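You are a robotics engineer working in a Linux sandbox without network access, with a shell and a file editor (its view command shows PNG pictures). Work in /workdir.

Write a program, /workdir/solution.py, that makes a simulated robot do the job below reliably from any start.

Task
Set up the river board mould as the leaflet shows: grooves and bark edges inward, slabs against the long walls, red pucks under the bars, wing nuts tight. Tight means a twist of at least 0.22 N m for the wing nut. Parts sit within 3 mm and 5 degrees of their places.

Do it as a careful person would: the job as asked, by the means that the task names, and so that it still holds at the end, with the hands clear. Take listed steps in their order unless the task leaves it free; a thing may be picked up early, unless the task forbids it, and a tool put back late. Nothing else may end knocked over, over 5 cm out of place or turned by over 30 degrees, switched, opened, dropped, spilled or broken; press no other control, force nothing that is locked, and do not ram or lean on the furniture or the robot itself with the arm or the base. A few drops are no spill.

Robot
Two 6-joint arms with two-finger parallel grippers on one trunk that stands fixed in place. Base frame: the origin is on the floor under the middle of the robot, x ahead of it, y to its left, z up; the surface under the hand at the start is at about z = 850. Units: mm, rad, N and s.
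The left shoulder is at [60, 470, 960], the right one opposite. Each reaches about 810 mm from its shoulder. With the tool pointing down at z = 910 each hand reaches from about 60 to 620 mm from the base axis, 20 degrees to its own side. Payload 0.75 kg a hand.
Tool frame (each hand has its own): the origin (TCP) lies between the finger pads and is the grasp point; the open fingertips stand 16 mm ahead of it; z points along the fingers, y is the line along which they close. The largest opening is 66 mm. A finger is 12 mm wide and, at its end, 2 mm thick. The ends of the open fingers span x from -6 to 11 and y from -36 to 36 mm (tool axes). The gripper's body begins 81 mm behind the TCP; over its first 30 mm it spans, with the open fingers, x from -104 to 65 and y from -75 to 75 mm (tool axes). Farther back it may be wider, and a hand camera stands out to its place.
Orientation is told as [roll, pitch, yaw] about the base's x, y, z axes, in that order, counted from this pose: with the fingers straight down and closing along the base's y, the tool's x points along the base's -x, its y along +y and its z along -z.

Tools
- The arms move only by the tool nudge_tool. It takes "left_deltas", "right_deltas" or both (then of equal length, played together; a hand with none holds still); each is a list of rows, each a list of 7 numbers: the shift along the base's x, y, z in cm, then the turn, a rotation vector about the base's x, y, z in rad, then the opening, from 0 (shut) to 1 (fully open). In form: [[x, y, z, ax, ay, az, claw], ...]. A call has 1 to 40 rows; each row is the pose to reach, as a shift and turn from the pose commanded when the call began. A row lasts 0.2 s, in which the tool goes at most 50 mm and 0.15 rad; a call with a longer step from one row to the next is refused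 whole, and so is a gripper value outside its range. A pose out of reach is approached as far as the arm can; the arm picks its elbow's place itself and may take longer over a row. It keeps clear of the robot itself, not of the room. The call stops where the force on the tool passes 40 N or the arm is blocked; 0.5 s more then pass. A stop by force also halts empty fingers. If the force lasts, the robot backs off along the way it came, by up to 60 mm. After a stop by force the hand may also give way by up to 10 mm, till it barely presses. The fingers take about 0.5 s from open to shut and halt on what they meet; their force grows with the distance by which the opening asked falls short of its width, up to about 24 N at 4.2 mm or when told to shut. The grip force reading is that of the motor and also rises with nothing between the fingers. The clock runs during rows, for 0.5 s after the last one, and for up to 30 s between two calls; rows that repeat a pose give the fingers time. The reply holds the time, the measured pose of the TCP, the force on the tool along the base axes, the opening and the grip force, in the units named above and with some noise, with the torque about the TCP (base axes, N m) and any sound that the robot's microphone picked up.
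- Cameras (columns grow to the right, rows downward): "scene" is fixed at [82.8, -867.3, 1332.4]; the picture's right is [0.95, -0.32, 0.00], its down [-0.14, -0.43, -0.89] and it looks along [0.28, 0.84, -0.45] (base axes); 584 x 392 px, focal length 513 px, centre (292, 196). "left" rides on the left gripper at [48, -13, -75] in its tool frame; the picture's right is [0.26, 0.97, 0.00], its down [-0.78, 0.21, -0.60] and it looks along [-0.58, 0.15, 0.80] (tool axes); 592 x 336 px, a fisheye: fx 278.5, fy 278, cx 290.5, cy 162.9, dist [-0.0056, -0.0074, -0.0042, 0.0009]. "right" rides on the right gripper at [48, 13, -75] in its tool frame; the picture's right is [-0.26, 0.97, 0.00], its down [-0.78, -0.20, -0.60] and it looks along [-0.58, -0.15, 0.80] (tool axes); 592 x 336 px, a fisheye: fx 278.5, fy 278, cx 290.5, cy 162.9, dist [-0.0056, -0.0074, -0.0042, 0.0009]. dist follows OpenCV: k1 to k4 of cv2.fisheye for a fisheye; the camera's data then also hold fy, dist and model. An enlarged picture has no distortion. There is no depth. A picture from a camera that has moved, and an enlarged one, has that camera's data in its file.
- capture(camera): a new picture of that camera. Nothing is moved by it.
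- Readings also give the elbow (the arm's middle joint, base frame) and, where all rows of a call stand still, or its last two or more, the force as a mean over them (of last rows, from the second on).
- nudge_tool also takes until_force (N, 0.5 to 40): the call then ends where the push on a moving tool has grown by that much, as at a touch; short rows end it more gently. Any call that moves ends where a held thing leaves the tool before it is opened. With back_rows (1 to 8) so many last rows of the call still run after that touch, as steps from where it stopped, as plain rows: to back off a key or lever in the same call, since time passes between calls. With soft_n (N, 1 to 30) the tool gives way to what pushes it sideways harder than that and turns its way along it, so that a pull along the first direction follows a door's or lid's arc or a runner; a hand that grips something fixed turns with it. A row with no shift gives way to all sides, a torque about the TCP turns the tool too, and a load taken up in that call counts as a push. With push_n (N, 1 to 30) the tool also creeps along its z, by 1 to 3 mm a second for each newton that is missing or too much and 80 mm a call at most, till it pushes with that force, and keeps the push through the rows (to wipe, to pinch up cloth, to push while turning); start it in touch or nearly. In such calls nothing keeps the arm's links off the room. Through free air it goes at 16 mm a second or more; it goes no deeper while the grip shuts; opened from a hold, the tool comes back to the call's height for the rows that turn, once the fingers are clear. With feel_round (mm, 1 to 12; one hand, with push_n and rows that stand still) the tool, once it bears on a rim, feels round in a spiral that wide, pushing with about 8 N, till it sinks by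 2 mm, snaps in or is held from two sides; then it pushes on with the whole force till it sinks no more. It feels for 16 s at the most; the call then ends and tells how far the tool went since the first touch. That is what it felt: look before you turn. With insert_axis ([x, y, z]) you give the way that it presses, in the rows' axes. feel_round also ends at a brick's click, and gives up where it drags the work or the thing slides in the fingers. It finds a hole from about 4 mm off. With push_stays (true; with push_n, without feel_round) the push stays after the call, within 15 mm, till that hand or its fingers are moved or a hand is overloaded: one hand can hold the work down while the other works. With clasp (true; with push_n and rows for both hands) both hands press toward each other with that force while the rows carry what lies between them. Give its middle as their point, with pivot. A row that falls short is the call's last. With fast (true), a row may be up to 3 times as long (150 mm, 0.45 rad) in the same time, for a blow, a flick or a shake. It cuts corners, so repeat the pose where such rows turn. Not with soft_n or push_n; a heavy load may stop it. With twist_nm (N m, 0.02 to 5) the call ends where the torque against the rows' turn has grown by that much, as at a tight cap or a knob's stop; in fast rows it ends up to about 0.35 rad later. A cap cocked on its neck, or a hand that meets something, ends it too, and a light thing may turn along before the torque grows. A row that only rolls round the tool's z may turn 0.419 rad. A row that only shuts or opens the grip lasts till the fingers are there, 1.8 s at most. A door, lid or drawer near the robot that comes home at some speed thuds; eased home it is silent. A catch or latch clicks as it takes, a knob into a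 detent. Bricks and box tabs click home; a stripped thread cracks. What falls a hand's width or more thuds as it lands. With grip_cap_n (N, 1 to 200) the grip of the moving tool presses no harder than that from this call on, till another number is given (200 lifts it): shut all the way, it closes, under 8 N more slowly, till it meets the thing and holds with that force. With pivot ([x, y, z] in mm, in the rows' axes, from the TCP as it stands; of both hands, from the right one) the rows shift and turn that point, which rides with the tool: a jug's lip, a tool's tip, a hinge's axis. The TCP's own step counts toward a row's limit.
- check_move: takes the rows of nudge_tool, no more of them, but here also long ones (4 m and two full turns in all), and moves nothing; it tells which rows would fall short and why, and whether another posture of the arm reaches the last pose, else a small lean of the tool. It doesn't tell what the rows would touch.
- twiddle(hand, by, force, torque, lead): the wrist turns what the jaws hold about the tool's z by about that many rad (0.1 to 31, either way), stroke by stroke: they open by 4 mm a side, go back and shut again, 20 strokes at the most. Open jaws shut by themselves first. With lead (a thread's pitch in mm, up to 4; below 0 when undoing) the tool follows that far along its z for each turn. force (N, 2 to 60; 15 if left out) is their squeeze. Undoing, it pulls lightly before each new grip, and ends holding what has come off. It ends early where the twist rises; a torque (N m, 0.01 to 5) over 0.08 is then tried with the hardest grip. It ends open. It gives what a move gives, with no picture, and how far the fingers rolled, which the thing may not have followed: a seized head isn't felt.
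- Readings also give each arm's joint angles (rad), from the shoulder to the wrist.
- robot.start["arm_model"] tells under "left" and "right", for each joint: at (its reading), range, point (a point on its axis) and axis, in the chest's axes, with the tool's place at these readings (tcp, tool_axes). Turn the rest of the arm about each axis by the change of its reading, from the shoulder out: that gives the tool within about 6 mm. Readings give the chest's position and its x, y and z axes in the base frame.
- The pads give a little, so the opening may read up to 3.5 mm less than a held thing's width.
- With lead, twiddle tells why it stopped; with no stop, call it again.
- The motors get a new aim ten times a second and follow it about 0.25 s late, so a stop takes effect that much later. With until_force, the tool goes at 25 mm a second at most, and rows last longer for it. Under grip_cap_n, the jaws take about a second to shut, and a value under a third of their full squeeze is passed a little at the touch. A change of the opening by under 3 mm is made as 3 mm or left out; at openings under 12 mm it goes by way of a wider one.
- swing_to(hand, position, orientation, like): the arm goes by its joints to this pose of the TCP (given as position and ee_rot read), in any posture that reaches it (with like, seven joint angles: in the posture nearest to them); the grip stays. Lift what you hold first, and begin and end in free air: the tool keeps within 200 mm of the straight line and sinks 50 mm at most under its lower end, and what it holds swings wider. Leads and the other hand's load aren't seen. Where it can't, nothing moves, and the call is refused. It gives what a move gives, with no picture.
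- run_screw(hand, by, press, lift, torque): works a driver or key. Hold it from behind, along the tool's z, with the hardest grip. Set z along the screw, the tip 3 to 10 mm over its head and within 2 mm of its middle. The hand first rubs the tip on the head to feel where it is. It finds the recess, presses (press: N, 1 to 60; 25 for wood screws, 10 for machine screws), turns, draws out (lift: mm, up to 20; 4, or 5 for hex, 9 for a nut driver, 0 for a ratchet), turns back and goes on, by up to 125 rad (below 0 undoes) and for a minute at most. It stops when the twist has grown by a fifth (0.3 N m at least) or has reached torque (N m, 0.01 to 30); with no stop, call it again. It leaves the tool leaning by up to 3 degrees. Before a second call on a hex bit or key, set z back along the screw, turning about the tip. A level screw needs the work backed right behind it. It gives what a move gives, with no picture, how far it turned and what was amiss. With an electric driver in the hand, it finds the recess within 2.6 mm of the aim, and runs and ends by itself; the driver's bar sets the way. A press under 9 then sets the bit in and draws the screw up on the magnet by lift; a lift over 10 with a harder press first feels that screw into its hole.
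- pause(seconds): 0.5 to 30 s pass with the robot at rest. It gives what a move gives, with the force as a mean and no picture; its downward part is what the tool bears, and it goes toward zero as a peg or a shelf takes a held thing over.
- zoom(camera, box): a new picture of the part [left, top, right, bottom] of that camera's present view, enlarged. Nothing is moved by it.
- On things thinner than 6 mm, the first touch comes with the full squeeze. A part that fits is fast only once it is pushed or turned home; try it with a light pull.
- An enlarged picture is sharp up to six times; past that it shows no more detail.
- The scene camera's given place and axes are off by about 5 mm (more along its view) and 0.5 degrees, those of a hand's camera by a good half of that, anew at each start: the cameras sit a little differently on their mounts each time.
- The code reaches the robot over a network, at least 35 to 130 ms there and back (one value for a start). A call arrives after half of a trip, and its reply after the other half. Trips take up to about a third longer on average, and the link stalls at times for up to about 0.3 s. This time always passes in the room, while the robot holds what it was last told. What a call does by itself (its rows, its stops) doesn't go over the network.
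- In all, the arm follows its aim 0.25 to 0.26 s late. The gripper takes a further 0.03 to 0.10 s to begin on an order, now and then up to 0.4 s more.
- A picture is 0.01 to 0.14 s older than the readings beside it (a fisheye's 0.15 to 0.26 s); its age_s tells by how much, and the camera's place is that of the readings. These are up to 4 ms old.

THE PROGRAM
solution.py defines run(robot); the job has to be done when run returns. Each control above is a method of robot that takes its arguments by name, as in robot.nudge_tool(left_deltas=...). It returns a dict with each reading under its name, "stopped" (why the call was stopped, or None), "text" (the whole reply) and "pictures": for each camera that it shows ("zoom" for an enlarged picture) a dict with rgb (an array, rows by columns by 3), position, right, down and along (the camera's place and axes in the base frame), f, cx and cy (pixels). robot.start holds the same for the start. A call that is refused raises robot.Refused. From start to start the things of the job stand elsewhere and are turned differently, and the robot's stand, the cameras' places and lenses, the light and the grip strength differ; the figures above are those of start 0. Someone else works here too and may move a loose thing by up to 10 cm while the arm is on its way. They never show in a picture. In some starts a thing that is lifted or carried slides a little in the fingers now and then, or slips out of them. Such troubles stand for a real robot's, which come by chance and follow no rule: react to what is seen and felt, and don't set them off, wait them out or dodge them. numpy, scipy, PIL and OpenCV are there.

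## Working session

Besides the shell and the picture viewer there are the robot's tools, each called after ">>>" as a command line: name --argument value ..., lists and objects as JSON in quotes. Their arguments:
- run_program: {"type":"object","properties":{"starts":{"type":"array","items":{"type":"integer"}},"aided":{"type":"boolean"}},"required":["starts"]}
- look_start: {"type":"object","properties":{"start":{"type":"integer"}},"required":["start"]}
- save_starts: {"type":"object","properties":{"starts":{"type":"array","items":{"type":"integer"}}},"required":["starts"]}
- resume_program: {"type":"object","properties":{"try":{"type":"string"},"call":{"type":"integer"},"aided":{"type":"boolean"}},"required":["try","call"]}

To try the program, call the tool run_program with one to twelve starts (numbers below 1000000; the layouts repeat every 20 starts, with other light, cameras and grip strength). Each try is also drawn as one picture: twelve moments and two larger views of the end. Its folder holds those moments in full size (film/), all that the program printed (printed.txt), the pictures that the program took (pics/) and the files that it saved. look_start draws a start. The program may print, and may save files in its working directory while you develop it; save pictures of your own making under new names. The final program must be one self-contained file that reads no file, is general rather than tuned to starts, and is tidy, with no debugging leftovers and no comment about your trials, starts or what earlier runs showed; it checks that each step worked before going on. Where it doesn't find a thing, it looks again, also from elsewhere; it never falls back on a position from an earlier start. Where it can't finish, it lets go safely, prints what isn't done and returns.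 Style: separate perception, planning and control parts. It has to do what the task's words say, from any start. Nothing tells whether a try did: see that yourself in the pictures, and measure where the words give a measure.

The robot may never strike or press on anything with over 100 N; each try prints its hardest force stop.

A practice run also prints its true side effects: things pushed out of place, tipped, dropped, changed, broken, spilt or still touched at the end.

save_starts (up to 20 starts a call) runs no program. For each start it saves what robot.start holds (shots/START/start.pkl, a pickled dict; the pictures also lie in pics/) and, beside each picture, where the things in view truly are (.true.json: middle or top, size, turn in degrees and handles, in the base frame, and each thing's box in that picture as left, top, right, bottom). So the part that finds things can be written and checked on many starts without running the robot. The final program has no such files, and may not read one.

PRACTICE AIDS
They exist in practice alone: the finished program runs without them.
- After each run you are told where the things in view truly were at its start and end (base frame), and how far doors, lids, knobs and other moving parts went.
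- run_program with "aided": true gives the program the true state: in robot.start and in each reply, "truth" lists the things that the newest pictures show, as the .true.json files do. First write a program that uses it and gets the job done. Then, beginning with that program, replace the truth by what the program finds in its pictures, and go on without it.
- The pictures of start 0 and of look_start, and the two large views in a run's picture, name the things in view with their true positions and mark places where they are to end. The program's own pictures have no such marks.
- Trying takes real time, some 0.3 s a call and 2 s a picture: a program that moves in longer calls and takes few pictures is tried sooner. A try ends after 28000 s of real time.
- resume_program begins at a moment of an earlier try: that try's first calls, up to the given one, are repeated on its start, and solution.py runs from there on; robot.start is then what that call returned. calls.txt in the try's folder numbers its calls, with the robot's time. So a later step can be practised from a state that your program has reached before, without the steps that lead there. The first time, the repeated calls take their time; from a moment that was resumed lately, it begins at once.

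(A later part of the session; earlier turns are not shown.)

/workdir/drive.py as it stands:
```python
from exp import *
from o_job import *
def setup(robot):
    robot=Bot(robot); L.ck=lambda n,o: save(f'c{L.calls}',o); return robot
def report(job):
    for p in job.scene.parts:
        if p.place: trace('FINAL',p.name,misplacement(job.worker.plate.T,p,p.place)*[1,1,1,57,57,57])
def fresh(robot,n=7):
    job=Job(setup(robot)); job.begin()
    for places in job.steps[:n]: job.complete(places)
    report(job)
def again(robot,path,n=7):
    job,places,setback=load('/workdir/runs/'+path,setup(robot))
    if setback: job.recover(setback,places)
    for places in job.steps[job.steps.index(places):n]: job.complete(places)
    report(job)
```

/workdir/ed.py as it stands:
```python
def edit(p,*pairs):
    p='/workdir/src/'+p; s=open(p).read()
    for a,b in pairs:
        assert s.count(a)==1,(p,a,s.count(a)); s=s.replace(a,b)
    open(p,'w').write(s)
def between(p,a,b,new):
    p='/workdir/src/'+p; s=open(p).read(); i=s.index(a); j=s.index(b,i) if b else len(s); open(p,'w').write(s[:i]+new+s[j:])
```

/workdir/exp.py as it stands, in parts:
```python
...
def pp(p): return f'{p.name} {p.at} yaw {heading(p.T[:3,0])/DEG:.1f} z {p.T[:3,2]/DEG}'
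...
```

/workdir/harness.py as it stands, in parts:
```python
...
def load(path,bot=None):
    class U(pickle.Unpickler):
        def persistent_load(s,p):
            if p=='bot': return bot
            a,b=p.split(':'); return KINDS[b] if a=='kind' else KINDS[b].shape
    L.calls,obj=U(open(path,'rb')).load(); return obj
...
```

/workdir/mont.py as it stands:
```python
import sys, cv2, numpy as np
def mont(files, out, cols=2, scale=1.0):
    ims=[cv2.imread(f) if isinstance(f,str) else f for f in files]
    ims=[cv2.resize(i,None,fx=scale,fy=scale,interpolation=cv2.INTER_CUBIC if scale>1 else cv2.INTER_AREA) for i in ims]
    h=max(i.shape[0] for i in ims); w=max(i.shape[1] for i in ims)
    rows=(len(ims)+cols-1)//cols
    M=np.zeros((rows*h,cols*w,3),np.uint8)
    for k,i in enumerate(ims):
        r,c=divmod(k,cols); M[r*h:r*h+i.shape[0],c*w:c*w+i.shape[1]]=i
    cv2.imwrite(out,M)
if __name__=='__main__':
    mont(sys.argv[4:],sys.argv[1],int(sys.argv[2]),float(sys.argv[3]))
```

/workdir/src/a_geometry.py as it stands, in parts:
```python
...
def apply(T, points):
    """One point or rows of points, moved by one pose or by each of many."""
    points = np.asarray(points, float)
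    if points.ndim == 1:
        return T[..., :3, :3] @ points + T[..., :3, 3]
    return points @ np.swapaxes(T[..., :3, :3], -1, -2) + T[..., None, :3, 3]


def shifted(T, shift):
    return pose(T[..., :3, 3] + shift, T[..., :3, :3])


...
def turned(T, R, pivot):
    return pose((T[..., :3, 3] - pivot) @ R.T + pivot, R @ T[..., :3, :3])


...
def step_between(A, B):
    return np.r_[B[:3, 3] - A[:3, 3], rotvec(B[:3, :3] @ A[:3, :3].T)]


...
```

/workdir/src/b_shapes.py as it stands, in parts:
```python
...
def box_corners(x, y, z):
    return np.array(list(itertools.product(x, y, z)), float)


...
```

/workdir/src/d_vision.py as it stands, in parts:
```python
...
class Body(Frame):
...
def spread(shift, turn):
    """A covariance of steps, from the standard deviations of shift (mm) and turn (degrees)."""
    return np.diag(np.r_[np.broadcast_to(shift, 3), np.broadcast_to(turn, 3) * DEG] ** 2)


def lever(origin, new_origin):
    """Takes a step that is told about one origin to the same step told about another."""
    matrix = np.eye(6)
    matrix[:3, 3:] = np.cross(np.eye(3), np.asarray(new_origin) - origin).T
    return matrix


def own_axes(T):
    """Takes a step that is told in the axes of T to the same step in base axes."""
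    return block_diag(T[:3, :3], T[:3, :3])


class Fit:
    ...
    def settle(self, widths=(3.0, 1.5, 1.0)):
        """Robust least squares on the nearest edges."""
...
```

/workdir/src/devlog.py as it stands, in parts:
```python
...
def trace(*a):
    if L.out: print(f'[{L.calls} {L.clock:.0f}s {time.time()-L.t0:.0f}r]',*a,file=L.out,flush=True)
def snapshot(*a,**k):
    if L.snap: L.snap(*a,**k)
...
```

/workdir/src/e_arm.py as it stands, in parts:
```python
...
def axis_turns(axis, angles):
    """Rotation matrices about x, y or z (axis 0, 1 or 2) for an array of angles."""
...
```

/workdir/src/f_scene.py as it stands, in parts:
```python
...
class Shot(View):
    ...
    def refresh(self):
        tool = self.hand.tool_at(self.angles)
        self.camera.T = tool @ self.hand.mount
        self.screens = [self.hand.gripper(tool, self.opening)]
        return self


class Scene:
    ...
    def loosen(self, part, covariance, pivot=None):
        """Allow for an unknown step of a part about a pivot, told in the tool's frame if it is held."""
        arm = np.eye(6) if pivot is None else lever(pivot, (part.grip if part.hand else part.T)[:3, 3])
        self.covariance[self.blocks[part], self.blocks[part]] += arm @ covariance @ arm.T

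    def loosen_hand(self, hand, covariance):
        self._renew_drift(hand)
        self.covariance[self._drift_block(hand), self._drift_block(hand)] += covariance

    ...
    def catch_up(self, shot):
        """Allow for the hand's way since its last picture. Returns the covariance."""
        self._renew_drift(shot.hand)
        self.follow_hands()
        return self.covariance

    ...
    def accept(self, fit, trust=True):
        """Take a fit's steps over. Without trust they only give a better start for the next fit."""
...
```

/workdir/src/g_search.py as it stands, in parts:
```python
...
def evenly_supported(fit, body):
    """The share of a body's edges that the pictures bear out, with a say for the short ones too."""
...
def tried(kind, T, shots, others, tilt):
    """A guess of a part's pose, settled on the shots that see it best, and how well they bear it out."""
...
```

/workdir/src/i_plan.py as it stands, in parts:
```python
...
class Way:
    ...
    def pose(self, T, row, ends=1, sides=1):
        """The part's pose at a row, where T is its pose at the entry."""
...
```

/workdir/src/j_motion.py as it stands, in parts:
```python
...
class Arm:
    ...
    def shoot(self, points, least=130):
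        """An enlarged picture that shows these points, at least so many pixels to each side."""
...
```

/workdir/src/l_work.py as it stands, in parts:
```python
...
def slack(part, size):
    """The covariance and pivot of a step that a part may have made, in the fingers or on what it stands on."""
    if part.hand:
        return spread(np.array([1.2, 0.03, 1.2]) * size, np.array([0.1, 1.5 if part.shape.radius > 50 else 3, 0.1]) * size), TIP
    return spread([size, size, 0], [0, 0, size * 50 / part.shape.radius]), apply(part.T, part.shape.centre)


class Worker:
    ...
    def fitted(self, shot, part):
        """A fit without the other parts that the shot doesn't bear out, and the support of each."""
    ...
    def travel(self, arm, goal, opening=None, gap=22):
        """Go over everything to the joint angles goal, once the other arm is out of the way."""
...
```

>>> resume_program --try "030_start3" --call 762

```text
start 3: the program ran to its end; ended at 1651 s after 188 calls; force stops 0; side effects: none; picture: runs/032_start3/film.png
truly, at the start (base frame, mm): long mould wall middle [527.0, 10.0, 882.0], turned -96.0 degrees; end wall middle [433.0, 427.0, 882.0], turned -96.0 degrees; clamp bar middle [390.0, -199.0, 870.0], turned -96.0 degrees; long mould wall middle [586.0, 4.0, 882.0], turned 84.0 degrees; end wall middle [553.0, 543.0, 877.0], turned 45.0 degrees; clamp bar middle [384.0, -259.0, 870.0], turned -96.0 degrees; walnut slab middle [455.0, 250.0, 874.0], turned 174.0 degrees; ash slab middle [465.0, 341.0, 874.0], turned 174.0 degrees; pressure puck middle [283.0, -309.0, 869.0], turned -96.0 degrees; wide washer middle [278.0, -361.0, 871.0], turned -96.0 degrees; pressure puck middle [353.0, -316.0, 869.0],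 turned -96.0 degrees; wide washer middle [347.0, -368.0, 871.0], turned -96.0 degrees; pressure puck middle [436.0, -331.0, 869.0], turned 6.0 degrees; wide washer middle [417.0, -375.0, 871.0], turned -96.0 degrees; pressure puck middle [518.0, -349.0, 869.0], turned 44.0 degrees; wide washer middle [487.0, -383.0, 871.0], turned -96.0 degrees
truly, at the end (base frame, mm): long mould wall middle [288.0, 35.0, 899.0], turned -96.0 degrees; end wall middle [392.0, 174.0, 899.0], turned -97.0 degrees; clamp bar middle [368.0, -55.0, 927.0], turned -97.0 degrees; long mould wall middle [464.0, 14.0, 899.0], turned 84.0 degrees; end wall middle [361.0, -125.0, 899.0], turned -97.0 degrees; clamp bar middle [386.0, 102.0, 927.0], turned 83.0 degrees; walnut slab middle [328.0, 32.0, 891.0], turned -96.0 degrees; ash slab middle [423.0, 18.0, 891.0], turned 83.0 degrees; pressure puck middle [421.0, -61.0, 911.0], turned -12.0 degrees; wide washer middle [454.0, -65.0, 936.0], turned 120.0 degrees; pressure puck middle [314.0, -49.0, 911.0], turned -174.0 degrees; pressure puck middle [438.0, 99.0, 911.0], turned -122.0 degrees; wide washer middle [298.0, 113.0, 936.0], turned -27.0 degrees; pressure puck middle [333.0, 109.0, 911.0], turned 113.0 degrees; wide washer middle [472.0, 93.0, 936.0], turned -35.0 degrees; wing nut middle [454.0, -65.0, 947.0], turned -39.0 degrees
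```

```bash
cd /workdir; W=150 ./lr 032_start3 795 2000 "home [1-9]\| fit \|seek"
```

```text
[796 1350s] stroke 0 False j6 1.884 lag 0.014 Mz -0.05 w 21.8 ff 0.8 F [-0.7, -1.0, 0.3] [282. -44.78 959.38]
[797 1353s] back j6 -1.828 lag -0.012 Mz 0.02 w 52.9 ff 0.1 F [2.3, 5.6, 1.7] [281.5 -43.2 958.37]
[798 1353s] saw nut 0.76 [-0.2 0.02 0.17 -0. 0. 1.82]
[798 1353s] nut [80.06 -87.64 64.76] wing 0.20958409968624503
[799 1358s] stroke 1 False j6 1.873 lag 0.015 Mz -0.05 w 22.2 ff 1.4 F [-0.6, -1.3, -1.1] [281.75 -45.52 958.01]
[800 1362s] back j6 -1.837 lag -0.011 Mz 0.02 w 53.3 ff 0.1 F [-0.4, 0.4, -0.7] [280.87 -43.22 959.16]
[801 1362s] saw nut 0.72 [-0.07 0.02 0.21 0. 0. 3.61]
[801 1362s] nut [80.06 -87.64 64.34] wing 0.23879542685157795
[802 1367s] stroke 2 False j6 1.875 lag 0.014 Mz -0.08 w 22.2 ff 1.0 F [0.7, 2.0, 1.8] [281.79 -44.91 959.37]
[803 1370s] back j6 -1.844 lag -0.004 Mz 0.01 w 53.3 ff 0.2 F [0.6, 4.7, 2.2] [281.68 -43.65 959.17]
[804 1370s] saw nut 0.68 [-0.03 0.01 0.09 -0. 0. 2.15]
[804 1370s] nut [80.05 -87.64 63.79] wing 0.20740316142827586
[805 1376s] stroke 3 False j6 1.884 lag 0.012 Mz -0.07 w 21.8 ff 1.1 F [0.6, 0.2, 0.2] [281.04 -45.32 959.09]
[806 1379s] back j6 -1.827 lag -0.015 Mz 0.04 w 52.9 ff 0.0 F [2.4, 4.0, 1.8] [282.24 -44.09 959.67]
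[807 1379s] saw nut 0.76 [-0.01 0.01 -0.1 0. 0. 2.89]
[807 1379s] nut [80.04 -87.65 63.05] wing 0.22954324978355856
[807 1379s] home 0 [-1.12 0.84 -1.56] 4.6
[809 1386s] stroke 4 False j6 1.889 lag 0.012 Mz -0.02 w 22.6 ff 1.1 F [-0.8, -2.4, 0.5] [282.08 -44.37 958.2]
[810 1389s] back j6 -1.823 lag -0.013 Mz -0.01 w 52.5 ff 0.1 F [0.3, 3.2, 0.7] [280.85 -42.91 958.14]
[811 1389s] saw nut 0.75 [-0.02 0. 0.08 0. 0. 1.81]
[811 1389s] nut [80. -87.66 62.5] wing 0.20657247365666942
[812 1395s] stroke 5 False j6 1.874 lag 0.013 Mz -0.04 w 22.2 ff 0.9 F [0.0, -1.8, 0.1] [282.24 -45.13 957.73]
[813 1398s] back j6 -1.844 lag -0.006 Mz 0.02 w 52.9 ff 0.1 F [2.0, 4.2, 1.7] [281.81 -43.52 958.16]
[814 1398s] saw nut 0.67 [-0.01 0.02 -0.08 0. 0. 2.63]
[814 1398s] nut [79.99 -87.66 61.79] wing 0.21789015465711836
[815 1404s] stroke 6 False j6 1.888 lag 0.006 Mz -0.01 w 23.3 ff 0.0 F [4.0, 3.9, 2.5] [281.62 -45.31 956.58]
[816 1408s] back j6 -1.832 lag -0.012 Mz 0.03 w 53.3 ff 0.1 F [1.0, 3.2, 1.0] [280.82 -44.14 956.97]
[817 1408s] saw nut 0.72 [-0.01 0. -0.05 -0. 0. 4.35]
[817 1408s] nut [79.97 -87.68 61.1] wing 0.24577764867259244
[818 1414s] stroke 7 False j6 1.875 lag 0.013 Mz -0.06 w 22.2 ff 1.0 F [-1.2, -4.1, -0.5] [281.3 -45.26 957.78]
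[819 1417s] back j6 -1.842 lag -0.006 Mz 0.0 w 53.3 ff 0.1 F [1.9, 4.3, 2.2] [281.42 -43.62 958.01]
[820 1417s] saw nut 0.65 [0.01 -0. 0.08 0. 0.01 4.87]
[820 1417s] nut [79.97 -87.67 60.55] wing 0.25448178609746597
[820 1417s] home 0 [-0.45 0.36 -2.3] 6.0
[822 1424s] stroke 8 False j6 1.881 lag 0.015 Mz -0.06 w 21.8 ff 0.5 F [-0.7, -3.8, -1.3] [280.89 -45.63 954.44]
[823 1428s] back j6 -1.83 lag -0.013 Mz 0.05 w 52.9 ff 0.1 F [2.1, 5.0, 1.8] [281.18 -44.91 954.73]
[824 1428s] saw nut 0.78 [-0.01 -0.03 -0.01 -0. 0. 3.3]
[824 1428s] nut [79.96 -87.68 59.9] wing 0.23615120738859607
[825 1433s] stroke 9 False j6 1.874 lag 0.013 Mz -0.01 w 22.2 ff 0.8 F [-0.6, -2.7, -0.2] [280.36 -45.53 954.95]
[826 1436s] back j6 -1.839 lag -0.013 Mz -0.02 w 53.3 ff 0.2 F [1.0, 1.4, 0.6] [280.97 -43.77 955.39]
[827 1436s] saw nut 0.7 [-0.01 -0.01 0.03 0. 0. 3.11]
[827 1436s] nut [79.97 -87.68 59.29] wing 0.2302308687790373
[828 1442s] stroke 10 False j6 1.877 lag 0.01 Mz -0.05 w 22.2 ff 1.2 F [-0.1, -0.7, 1.1] [281.05 -45.4 955.07]
[829 1446s] back j6 -1.837 lag -0.015 Mz 0.02 w 53.3 ff 0.0 F [1.6, 3.5, 2.7] [280.78 -44.19 955.47]
[830 1446s] saw nut 0.66 [-0.01 0. 0.1 -0. 0. 3.48]
[830 1446s] nut [79.96 -87.69 58.75] wing 0.23429123615785574
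[831 1451s] stroke 11 False j6 1.872 lag 0.012 Mz -0.06 w 22.6 ff 0.5 F [0.2, -0.9, 1.8] [280.07 -45.65 954.36]
[832 1455s] back j6 -1.847 lag -0.009 Mz 0.02 w 53.3 ff 0.0 F [-0.9, -0.6, 0.2] [280.71 -44.47 954.77]
[833 1455s] saw nut 0.66 [-0.01 0.01 0.06 0. 0. 3.63]
[833 1455s] nut [79.95 -87.7 58.17] wing 0.23414687283043545
[833 1455s] home 0 [0.38 1.28 -1.28] 4.9
[835 1461s] STOPPED nudge_tool stopped in row 16 (right hand): the torque grew by the amount asked; the commanded pose is now the measured one
[835 1461s] stroke 12 True j6 0.596 lag -0.001 Mz 0.02 w 22.6 ff 0.1 F [1.6, 2.2, 3.6] [284.04 -44.6 954.93]
[836 1462s] paused j6 0.594 lag 0.001 Mz -0.0 w 22.6 ff 0.1 F [0.5, 1.4, 2.5] [284.04 -44.59 954.93]
[837 1463s] step 0 j6 0.614 lag 0.011 Mz -0.11 w 22.6 ff 0.2 F [-1.5, -1.6, 0.1] [283.88 -44.57 954.9]
[838 1464s] step 1 j6 0.629 lag 0.026 Mz -0.26 w 22.6 ff 0.8 F [0.5, 0.8, 3.0] [283.85 -44.8 954.92]
[839 1465s] step 2 j6 0.65 lag 0.035 Mz -0.39 w 22.6 ff 0.4 F [-0.4, -0.2, 2.1] [283.89 -44.83 954.91]
[840 1466s] step 3 j6 0.676 lag 0.039 Mz -0.41 w 22.9 ff 1.2 F [1.3, 2.6, 4.9] [283.78 -44.81 954.87]
[841 1466s] step 4 j6 0.706 lag 0.04 Mz -0.44 w 22.9 ff 1.7 F [-0.5, -0.9, 3.2] [283.75 -44.83 954.86]
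[842 1467s] step 5 j6 0.734 lag 0.042 Mz -0.47 w 22.9 ff 1.5 F [-0.4, -1.8, 3.1] [283.76 -44.92 954.86]
[843 1468s] step 6 j6 0.758 lag 0.048 Mz -0.52 w 22.9 ff 0.5 F [-1.1, -1.1, 2.8] [283.63 -45. 954.95]
[844 1469s] step 7 j6 0.791 lag 0.044 Mz -0.54 w 22.9 ff 1.6 F [0.8, 1.8, 4.2] [283.64 -45.05 954.91]
[845 1470s] step 8 j6 0.814 lag 0.052 Mz -0.54 w 22.9 ff 1.8 F [1.0, 2.7, 5.5] [283.58 -45.12 954.92]
[846 1471s] step 9 j6 0.842 lag 0.053 Mz -0.59 w 22.9 ff 1.0 F [-1.2, -1.5, 1.3] [283.58 -45.16 954.91]
[847 1472s] step 10 j6 0.87 lag 0.055 Mz -0.62 w 23.3 ff 1.9 F [-0.5, -2.7, 2.9] [283.49 -45.15 955.]
[848 1472s] step 11 j6 0.905 lag 0.05 Mz -0.68 w 23.3 ff 2.3 F [0.3, -4.1, 1.3] [283.45 -45.22 955.11]
[849 1473s] step 12 j6 0.928 lag 0.057 Mz -0.64 w 23.3 ff 2.0 F [-0.1, -1.6, 2.3] [283.35 -45.22 955.11]
[850 1474s] step 13 j6 0.957 lag 0.058 Mz -0.7 w 23.3 ff 2.4 F [-1.0, -1.6, 2.1] [283.34 -45.35 955.09]
[851 1475s] step 14 j6 0.984 lag 0.062 Mz -0.76 w 23.7 ff 2.7 F [-1.3, -1.9, 2.2] [283.32 -45.37 955.08]
[852 1476s] step 15 j6 1.008 lag 0.067 Mz -0.74 w 23.7 ff 2.4 F [-1.5, -1.3, 2.2] [283.24 -45.37 955.08]
[853 1477s] step 16 j6 1.041 lag 0.064 Mz -0.8 w 23.7 ff 2.7 F [-0.7, -1.7, 1.8] [283.24 -45.48 955.07]
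[854 1478s] step 17 j6 1.069 lag 0.066 Mz -0.85 w 23.7 ff 3.1 F [-0.9, -2.4, -0.7] [283.12 -45.46 955.07]
[855 1478s] step 18 j6 1.095 lag 0.07 Mz -0.9 w 23.7 ff 3.0 F [-1.2, -1.6, 2.2] [283.03 -45.46 955.07]
[856 1479s] step 19 j6 1.12 lag 0.076 Mz -0.89 w 23.7 ff 3.4 F [-0.4, -2.5, 1.9] [283.03 -45.44 955.09]
[857 1480s] step 20 j6 1.151 lag 0.075 Mz -0.95 w 24.1 ff 3.3 F [-1.0, -1.9, 2.7] [282.94 -45.53 955.08]
[858 1481s] step 21 j6 1.179 lag 0.076 Mz -1.0 w 24.1 ff 3.9 F [-0.3, -2.1, 1.6] [282.86 -45.52 955.15]
[859 1482s] step 22 j6 1.206 lag 0.079 Mz -1.01 w 24.1 ff 3.1 F [-0.6, -2.4, 2.6] [282.77 -45.68 955.24]
[860 1483s] back j6 0.991 lag -0.005 Mz 0.01 w 52.9 ff 0.1 F [0.1, 0.3, -0.2] [282.74 -45.79 955.5]
[861 1483s] saw nut 0.44 [0.09 -0.13 0.33 -0. -0. -0.46]
[861 1483s] nut [79.97 -87.68 58.] wing 0.5276166388136412
[863 1486s] saw nut 0.45 [0. 0.01 0.13 -0. -0. -0.05]
[863 1486s] nut [79.97 -87.65 58.13]
[863 1486s] === move nut right place 0.6 [-0. 0. 6.5] lean 10
[865 1491s] saw nut 0.63 [0.48 0.12 0.01 -0. -0. 0.62]
[865 1491s] home 0 [-1.78 -1.55 -9.08] 0.7
[867 1494s] home 0 [0.26 0.74 -1.79] 0.1
[869 1497s] shut 15.5 16.0 skew 0.3
[871 1499s] saw nut 0.66 [0.13 -0.01 -0.29 -1.46 0.58 -0.37]
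[871 1499s] release cost 0.6806560633354111
[873 1506s] saw nut 0.72 [-0.02 -0.07 0.02 -0.3 0.42 0.06]
[875 1509s] saw nut 0.69 [-0.05 -0. 0.1 -0.02 0.04 -0.02]
[875 1509s] home 0 [-0.75 -0.37 -5.62 -0.75 -0.37 -5.62] 0.5
[876 1510s] misses [-0. 0.4 -3.46 -0. 0.4 -3.46]
[877 1512s] misses [-0.18 0.14 4.28 -0.18 0.14 4.28]
[878 1514s] misses [0.12 0.41 7.63 0.12 0.41 7.63]
[880 1516s] saw nut 0.75 [0.08 0.01 -0.12 -0.42 -1.5 0.01]
[880 1516s] misses [0.16 -0.04 8.9 0.16 -0.04 8.9]
[882 1519s] misses [0.1 -0.24 0.11 0.1 -0.24 0.11]
[886 1524s] saw nut 0.63 [-0.28 0.08 0.02 0. -0. -0.02]
[886 1524s] placed [-0.05 -0.09 0.02 0. -0.02 -39.39]
[886 1524s] CK c886 call 886
[886 1524s] fork right [0.8 -0.66 0.6 -0.02 1.52 -1.88] 7.58623100162855 0.15272337574458206
[888 1528s] saw nut 0.67 [-0.13 0.31 0.06 -0. -0. 0.1]
[889 1530s] home 0 [-0.2 -0.13 4.28] 0.2
[892 1536s] stroke 0 False j6 1.892 lag 0.018 Mz -0.02 w 21.8 ff 0.5 F [-7.8, -8.8, -4.6] [455.12 -63.9 962.79]
[893 1540s] back j6 -1.823 lag -0.007 Mz 0.02 w 52.5 ff 0.0 F [1.9, 3.0, -0.7] [454.64 -61.31 958.84]
[894 1540s] saw nut 0.68 [0.04 -0.03 0.12 -0. -0. 1.38]
[894 1540s] nut [79.73 87.28 64.56] wing 0.20048891571098437
[895 1544s] stroke 1 False j6 1.872 lag 0.022 Mz -0.03 w 22.2 ff 1.2 F [-1.7, -2.3, 0.2] [455.46 -63.84 960.42]
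[896 1547s] back j6 -1.842 lag -0.003 Mz -0.03 w 53.3 ff 0.0 F [-0.7, -1.0, -1.5] [454.8 -60.5 961.53]
[897 1547s] saw nut 0.68 [0.05 0.04 0.2 -0. -0. 1.09]
[897 1547s] nut [79.72 87.29 64.13] wing 0.19649622780895637
[897 1547s] home 0 [0.12 -0.72 -2.37] 2.5
[900 1554s] stroke 2 False j6 1.891 lag 0.02 Mz -0.05 w 22.6 ff 0.7 F [2.6, 1.1, 0.5] [456.09 -64.6 960.46]
[901 1557s] back j6 -1.819 lag -0.005 Mz 0.02 w 53.6 ff 0.1 F [3.0, 3.4, 1.5] [454.05 -60.62 958.81]
[902 1557s] saw nut 0.69 [-0.03 0.04 0.07 -0. -0. 4.12]
[902 1557s] nut [79.73 87.29 63.56] wing 0.24847764626952773
[903 1561s] stroke 3 False j6 1.875 lag 0.02 Mz -0.01 w 22.9 ff 0.7 F [-1.5, -2.9, -0.7] [456.21 -64.52 960.09]
[904 1564s] back j6 -1.837 lag -0.004 Mz 0.01 w 52.9 ff 0.1 F [5.5, 5.8, 2.4] [455.19 -61.18 960.39]
[905 1564s] saw nut 0.69 [-0. -0.01 -0.02 -0. -0. 4.91]
[905 1564s] nut [79.74 87.3 62.91] wing 0.2628438288837991
[905 1564s] home 0 [-0.32 -0.13 -2.55] 6.3
[907 1570s] stroke 4 False j6 1.881 lag 0.023 Mz -0.03 w 22.6 ff 1.2 F [-3.9, -5.6, -0.1] [456.84 -64.89 959.4]
[908 1573s] back j6 -1.826 lag -0.005 Mz -0.05 w 53.3 ff 0.1 F [-1.3, -0.5, -1.2] [455.7 -60.87 958.15]
[909 1573s] saw nut 0.43 [0. -0.04 -0.06 0. -0. 1.39]
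[909 1573s] nut [79.76 87.29 62.2] wing 0.2081577364210383
[910 1578s] stroke 5 False j6 1.882 lag 0.014 Mz -0.03 w 21.8 ff 0.1 F [3.0, 2.3, 1.0] [456.07 -64.27 958.8]
[911 1582s] back j6 -1.837 lag -0.003 Mz 0.0 w 52.9 ff 0.0 F [-0.5, 0.7, -0.2] [455.17 -60.52 958.84]
[912 1582s] saw nut 0.68 [-0.02 0.02 0.1 -0. -0. 0.25]
[912 1582s] nut [79.76 87.27 61.66] wing 0.17552312960955252
[912 1582s] home 0 [-0.36 -0.75 -2.21] 1.2
[916 1589s] stroke 6 False j6 1.895 lag 0.016 Mz -0.05 w 22.2 ff 1.1 F [-0.5, -2.0, -0.6] [455.79 -64.82 958.68]
[917 1592s] back j6 -1.818 lag -0.006 Mz -0.02 w 53.3 ff 0.1 F [-1.7, -0.9, -0.9] [454.72 -61.4 957.25]
[918 1592s] saw nut 0.43 [-0.01 -0.02 0.03 0. 0.01 -0.37]
[918 1592s] nut [79.78 87.28 61.07] wing 0.17159112782299024
[919 1596s] stroke 7 False j6 1.872 lag 0.022 Mz -0.03 w 21.5 ff 1.2 F [-7.9, -9.4, -4.0] [456.33 -65.42 960.67]
[920 1600s] back j6 -1.833 lag -0.006 Mz 0.02 w 53.3 ff 0.0 F [0.6, 0.4, -0.2] [455.26 -61.08 960.19]
[921 1600s] saw nut 0.69 [0.01 0.01 -0.08 -0. -0. 5.44]
[921 1600s] nut [79.78 87.29 60.37] wing 0.2786202890543912
[921 1600s] home 0 [-0.27 -0.25 -4.91] 7.1
[923 1606s] stroke 8 False j6 1.897 lag 0.011 Mz -0.05 w 21.5 ff 1.4 F [-0.6, -2.7, 2.4] [457.07 -65.13 960.17]
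[924 1609s] back j6 -1.823 lag -0.002 Mz 0.01 w 53.3 ff 0.1 F [-5.7, -4.8, -2.0] [455.08 -61.57 958.84]
[925 1609s] saw nut 0.67 [-0.01 -0.06 -0.12 -0. -0. 4.53]
[925 1609s] nut [79.8 87.28 59.6] wing 0.2486015286174148
[925 1609s] home 0 [-0.13 0.1 -4.37] 5.3
[927 1615s] stroke 9 False j6 1.891 lag 0.02 Mz 0.01 w 22.9 ff 1.7 F [-2.6, -3.4, 0.0] [456.64 -64.9 957.16]
[928 1618s] back j6 -1.814 lag -0.007 Mz -0.04 w 52.9 ff 0.0 F [-2.8, -2.5, -2.1] [455.25 -61.69 955.04]
[929 1618s] saw nut 0.64 [-0. -0. 0.15 -0. -0.01 5.43]
[929 1618s] nut [79.79 87.28 59.11] wing 0.27844520025531594
[930 1622s] stroke 10 False j6 1.875 lag 0.018 Mz -0.03 w 21.8 ff 0.0 F [-7.8, -7.8, -3.2] [455.74 -63.87 955.27]
[931 1626s] back j6 -1.837 lag -0.005 Mz -0.02 w 52.9 ff 0.1 F [-4.0, -3.7, -2.2] [454.91 -61.62 955.03]
[932 1626s] saw nut 0.65 [0. -0.02 -0.02 -0. 0. 0.85]
[932 1626s] nut [79.78 87.27 58.45] wing 0.19419346612850208
[933 1630s] stroke 11 False j6 1.862 lag 0.033 Mz -0.18 w 22.9 ff 2.5 F [-5.3, -7.0, -1.1] [457.41 -65.4 957.87]
[934 1633s] back j6 -1.833 lag -0.003 Mz -0.02 w 52.9 ff 0.0 F [-0.4, -0.4, 0.1] [455.47 -60.82 957.97]
[935 1633s] saw nut 0.44 [-0.02 -0.04 0.17 0.01 0. -1.26]
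[935 1633s] nut [79.8 87.27 57.99] wing 0.1718393202682984
[935 1633s] home 0 [-0.55 -0.37 -5.11] 0.8
[938 1639s] STOPPED nudge_tool stopped in row 7 (right hand): the torque grew by the amount asked; the commanded pose is now the measured one
[938 1639s] stroke 12 True j6 -0.994 lag 0.009 Mz 0.0 w 20.4 ff 0.2 F [2.4, 3.5, 1.7] [455.65 -59.03 952.81]
[939 1640s] paused j6 -0.999 lag 0.014 Mz 0.03 w 20.4 ff 0.1 F [1.8, 2.7, 0.8] [455.49 -59.11 952.57]
[940 1641s] step 0 j6 -0.976 lag 0.021 Mz -0.02 w 20.4 ff 0.0 F [-0.7, -0.9, -0.7] [454.97 -58.67 952.21]
[941 1642s] step 1 j6 -0.947 lag 0.022 Mz -0.0 w 20.4 ff 0.1 F [-0.7, 0.1, 0.3] [454.9 -58.74 952.21]
[942 1643s] step 2 j6 -0.919 lag 0.024 Mz -0.06 w 20.4 ff 0.1 F [-0.4, 0.2, -0.2] [454.92 -58.74 952.22]
[943 1644s] step 3 j6 -0.887 lag 0.022 Mz -0.02 w 20.4 ff 0.5 F [0.9, 0.8, 0.4] [454.93 -58.73 952.23]
[944 1644s] step 4 j6 -0.863 lag 0.028 Mz -0.06 w 20.7 ff 1.3 F [1.7, 1.4, 0.7] [454.81 -58.63 952.22]
[945 1645s] step 5 j6 -0.833 lag 0.028 Mz -0.09 w 21.1 ff 1.8 F [1.5, 2.0, -1.1] [454.83 -58.46 952.33]
[946 1646s] step 6 j6 -0.811 lag 0.036 Mz -0.23 w 21.5 ff 3.0 F [2.1, 2.6, -0.9] [454.71 -58.29 952.33]
[947 1647s] back j6 -1.09 lag 0.015 Mz -0.02 w 53.3 ff 0.1 F [-2.2, -1.4, -1.0] [454.62 -58.27 952.3]
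[948 1647s] saw nut 0.63 [0.15 -0.02 -0.07 -0.01 -0. 2.4]
[948 1647s] nut [79.8 87.3 57.83] wing 0.49858098597672296
[950 1650s] saw nut 0.64 [-0.01 -0.01 0. -0.01 0. 0.17]
[950 1650s] nut [79.8 87.31 57.83]
```

```bash
cd /workdir; ls runs/032_start3/*.ck; cat > tmp/n2.py <<'E'
import sys; sys.path.insert(0,'/workdir')
from drive import *
for f in sys.argv[1:]:
    job,places,sb=load(f); print(f,pp(job.worker.plate))
E
python3 tmp/n2.py runs/030_start3/c{80,708,762}.ck runs/031_start3/*.ck runs/032_start3/*.ck; W=210 ./lr 032_start3 762 795 "home [1-9]"; rm -f tmp/a.png; S=runs/032_start3/snap; python3 mont.py tmp/a.png 3 0.62 $S/0905_see.jpg $S/0909_see.jpg $S/0863_see.jpg
```

```text
runs/032_start3/c790.ck
runs/032_start3/c886.ck
runs/030_start3/c80.ck plate [378.05  29.13 878.99] yaw -95.5 z [-0.01  0.   57.3 ]
runs/030_start3/c708.ck plate [377.31  27.11 878.99] yaw -96.1 z [-0.04  0.01 57.3 ]
runs/030_start3/c762.ck plate [377.66  27.08 878.99] yaw -96.1 z [-0.04  0.01 57.3 ]
runs/031_start3/c815.ck plate [376.67  27.21 878.99] yaw -96.0 z [-0.04  0.01 57.3 ]
runs/031_start3/c885.ck plate [376.32  26.51 878.99] yaw -96.2 z [-0.05  0.01 57.3 ]
runs/032_start3/c790.ck plate [377.44  27.17 878.99] yaw -96.1 z [-0.04  0.   57.3 ]
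runs/032_start3/c886.ck plate [377.1   27.01 878.99] yaw -96.0 z [-0.04  0.01 57.3 ]
[762 0s] === move nut right place 0.4 [0. 0. 6.5] lean 5
[765 1298s] fit right [0.68 262.] [0.01 -0.18 -0.21 -0.01 -0. 0.01] [nut 0.69, nut 0.40, nut 0.71]
[765 1298s] saw nut 0.71 [0.23 0.52 0. 0. -0. 0.49]
[765 1298s] home 0 [-1.27 0.91 -10.9] 0.9
[767 1301s] home 0 [0.2 -2.15 -0.18] 0.2
[769 1304s] shut 15.5 16.0 skew 0.2
[771 1306s] fit right [0.7 244.] [0.05 -0.02 -0.02 0. -0. 0.] [nut 0.69, nut 0.71]
[771 1306s] saw nut 0.71 [-0. -0.2 0.66 -0.2 -0.88 -0.27]
[771 1306s] release cost 0.14835738477804467
[774 1319s] fit right [0.81 419.] [0.11 -0.07 0.03 -0.01 -0.02 -0.04] [plate 0.94, bar 0.98, walnut 0.86, washer 0.69, nut 0.75, LW 0.94]
[774 1319s] saw nut 0.75 [0.18 -0.16 0.02 -0.25 0.03 0.05]
[776 1321s] fit right [0.79 382.] [0.14 0.16 0.11 0. -0.01 0.01] [bar 0.92, walnut 0.94, washer 0.57, nut 0.77, LW 0.93]
[776 1321s] saw nut 0.77 [0.13 0.13 0.12 -0.23 -0.09 0.]
[776 1321s] home 0 [-0.11 -1.04 -2.4 -0.11 -1.04 -2.4] 0.2
[780 1327s] misses [0.31 0.73 -3.73 0.31 0.73 -3.73]
[781 1328s] misses [0.36 0.58 5.32 0.36 0.58 5.32]
[782 1330s] misses [0.63 0.53 6.66 0.63 0.53 6.66]
[784 1332s] fit right [0.75 390.] [-0. 0.05 0.03 -0.02 -0. 0.] [plate 0.26, bar 0.81, walnut 0.73, puck 0.72, washer 0.76, nut 0.70, LW 0.95]
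[784 1332s] saw nut 0.7 [-0.02 0.07 0.14 0.51 0.14 -0.06]
[784 1332s] misses [0.6 0.3 7.47 0.6 0.3 7.47]
[786 1335s] misses [-0.09 -0.6 -0.27 -0.09 -0.6 -0.27]
[790 1339s] fit right [0.78 460.] [-0. -0.03 0.13 -0. 0.01 -0.01] [plate 0.49, bar 0.84, walnut 0.77, puck 0.62, washer 0.76, nut 0.69, LW 0.99]
[790 1339s] saw nut 0.69 [0.05 0.11 -0.03 -0. -0. 0.44]
[790 1339s] placed [-0.01 -0.03 -0.03 0. -0.03 -39.69]
[790 1339s] CK c790 call 790
[790 1339s] fork right [1.09 -0.92 1.04 -0.02 1.48 -0.54] 0.144420867110141 0.15001034610976416
[792 1341s] fit right [0.76 485.] [0.06 0.02 0.16 0.01 -0.02 -0.01] [plate 0.52, bar 0.90, walnut 0.93, puck 0.67, washer 0.85, nut 0.71, LW 0.98]
[792 1341s] saw nut 0.71 [-0.13 -0. -0.01 0. 0. 0.17]
[793 1343s] home 0 [-0.42 -1.25 -3.38] 0.3
```

View /workdir/tmp/a.png

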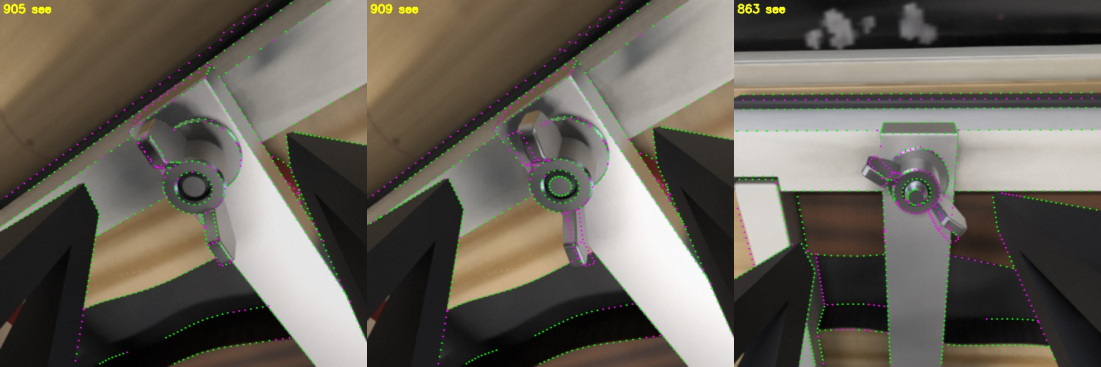

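```bash
cd /workdir; python3 - <<'E'
from ed import *
between('l_work.py','def slack(','class Worker','''def slack(part, size):
    """The covariance and pivot of a step that a part may have made, in the fingers or on what it stands on."""
    if part.hand:
        turns = [0.4 if part.kind is LONG else 0.1, 1.5 if part.shape.radius > 50 else 3, 0.1]
        return spread(np.array([1.2, 0.03, 1.2]) * size, np.array(turns) * size), TIP
    return spread([size, size, 0], [0, 0, size * 50 / part.shape.radius]), apply(part.T, part.shape.centre)


def slips(part):
    """Larger steps that a part is apt to make, in its own frame: turns and slides in the fingers, or a nut's spin."""
    if part.hand:
        swings = np.array([0, 6, -6, 12, -12, 20, -20]) * (1 if part.shape.radius > 50 else 2)
        turns = [rot(np.array([roll, swing, 0]) * DEG) for swing in swings for roll in ((0, 7, -7, 14, -14) if part.kind is LONG else (0,))]
        grips = [turned(part.grip, R, TIP) for R in turns] + [shifted(part.grip, step) for step in box_corners((-5, 0, 5), (0,), (0, 5))]
        return inv(part.grip) @ np.array(grips)
    return pose(R=axis_turns(2, np.arange(0, 180, 9 if part.kind is NUT and part.T[2, 2] > 0.9 else 180) * DEG))


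''')
between('l_work.py','    def observe(','    def travel(','''    def likeliest_slip(self, shot, part, T):
        """The slip from the pose T after which the shot bears a part out best."""
        steps, others, supports = slips(part), [p for p in self.scene.parts if p is not part], []
        covariance, pivot = slack(part, 1.5)
        axes = own_axes(part.hand.tool) @ lever(pivot, part.grip[:3, 3]) if part.hand else lever(pivot, part.at)
        for step in steps:
            body = Body(part.name, part.shape, T @ step)
            fit = Fit([shot], [body], [body], axes @ covariance @ axes.T + spread(0.2, 0.1), others).settle((5, 2))
            supports.append(evenly_supported(fit, body))
        trace('   slips', np.round(supports, 2))
        return steps[np.argmax(supports)]

    def observe(self, arm, part, size, points=None):
        """Learn from a picture of a part that may have moved by about size mm. Where that doesn't
        fit, wider steps and slips are tried. Returns whether the part was seen."""
        corners = apply(part.T, part.shape.corners)
        shot = arm.shoot(corners if points is None else np.vstack([corners, points]), 110)
        before, grip, was, best = self.scene.catch_up(shot), part.grip, part.T, None
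        for size, slipped in [(size, False), (2, True), (4, False)]:
            step = np.eye(4)
            if slipped:
                if len(slips(part)) == 1:
                    continue
                step = self.likeliest_slip(shot, part, shot.camera.T @ inv(shot.refresh().camera.T) @ was) if part.hand else \\
                    self.likeliest_slip(shot, part, best[0].twins.get(part, part).T)
            self.scene.covariance, part.T, part.grip = before.copy(), was @ step, grip @ step if part.hand else None
            self.scene.loosen(part, *slack(part, size))
            if size > 3:
                self.scene.loosen_hand(arm.hand, spread(0.8, 0.2))
            fit, support = self.fitted(shot, part)
            if best is None or support > best[1] + 0.1:
                best = fit, support, self.scene.covariance, part.T, part.grip
            if best[1] > (0.6 if slipped or part.kind is NUT else 0.66):
                break
        fit, support, self.scene.covariance, part.T, part.grip = best
        if support > 0.4:
            self.scene.accept(fit)
            trace('   saw', part.name, round(support, 2), step_between(was, part.T) * [1, 1, 1, 57, 57, 57])
        snapshot(shot.refresh(), self.scene.parts + shot.screens, 'see')
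        return support > 0.4

''')
E
grep -n "shot.camera.T @ inv" src/l_work.py
```

```text
93:                step = self.likeliest_slip(shot, part, shot.camera.T @ inv(shot.refresh().camera.T) @ was) if part.hand else \
```

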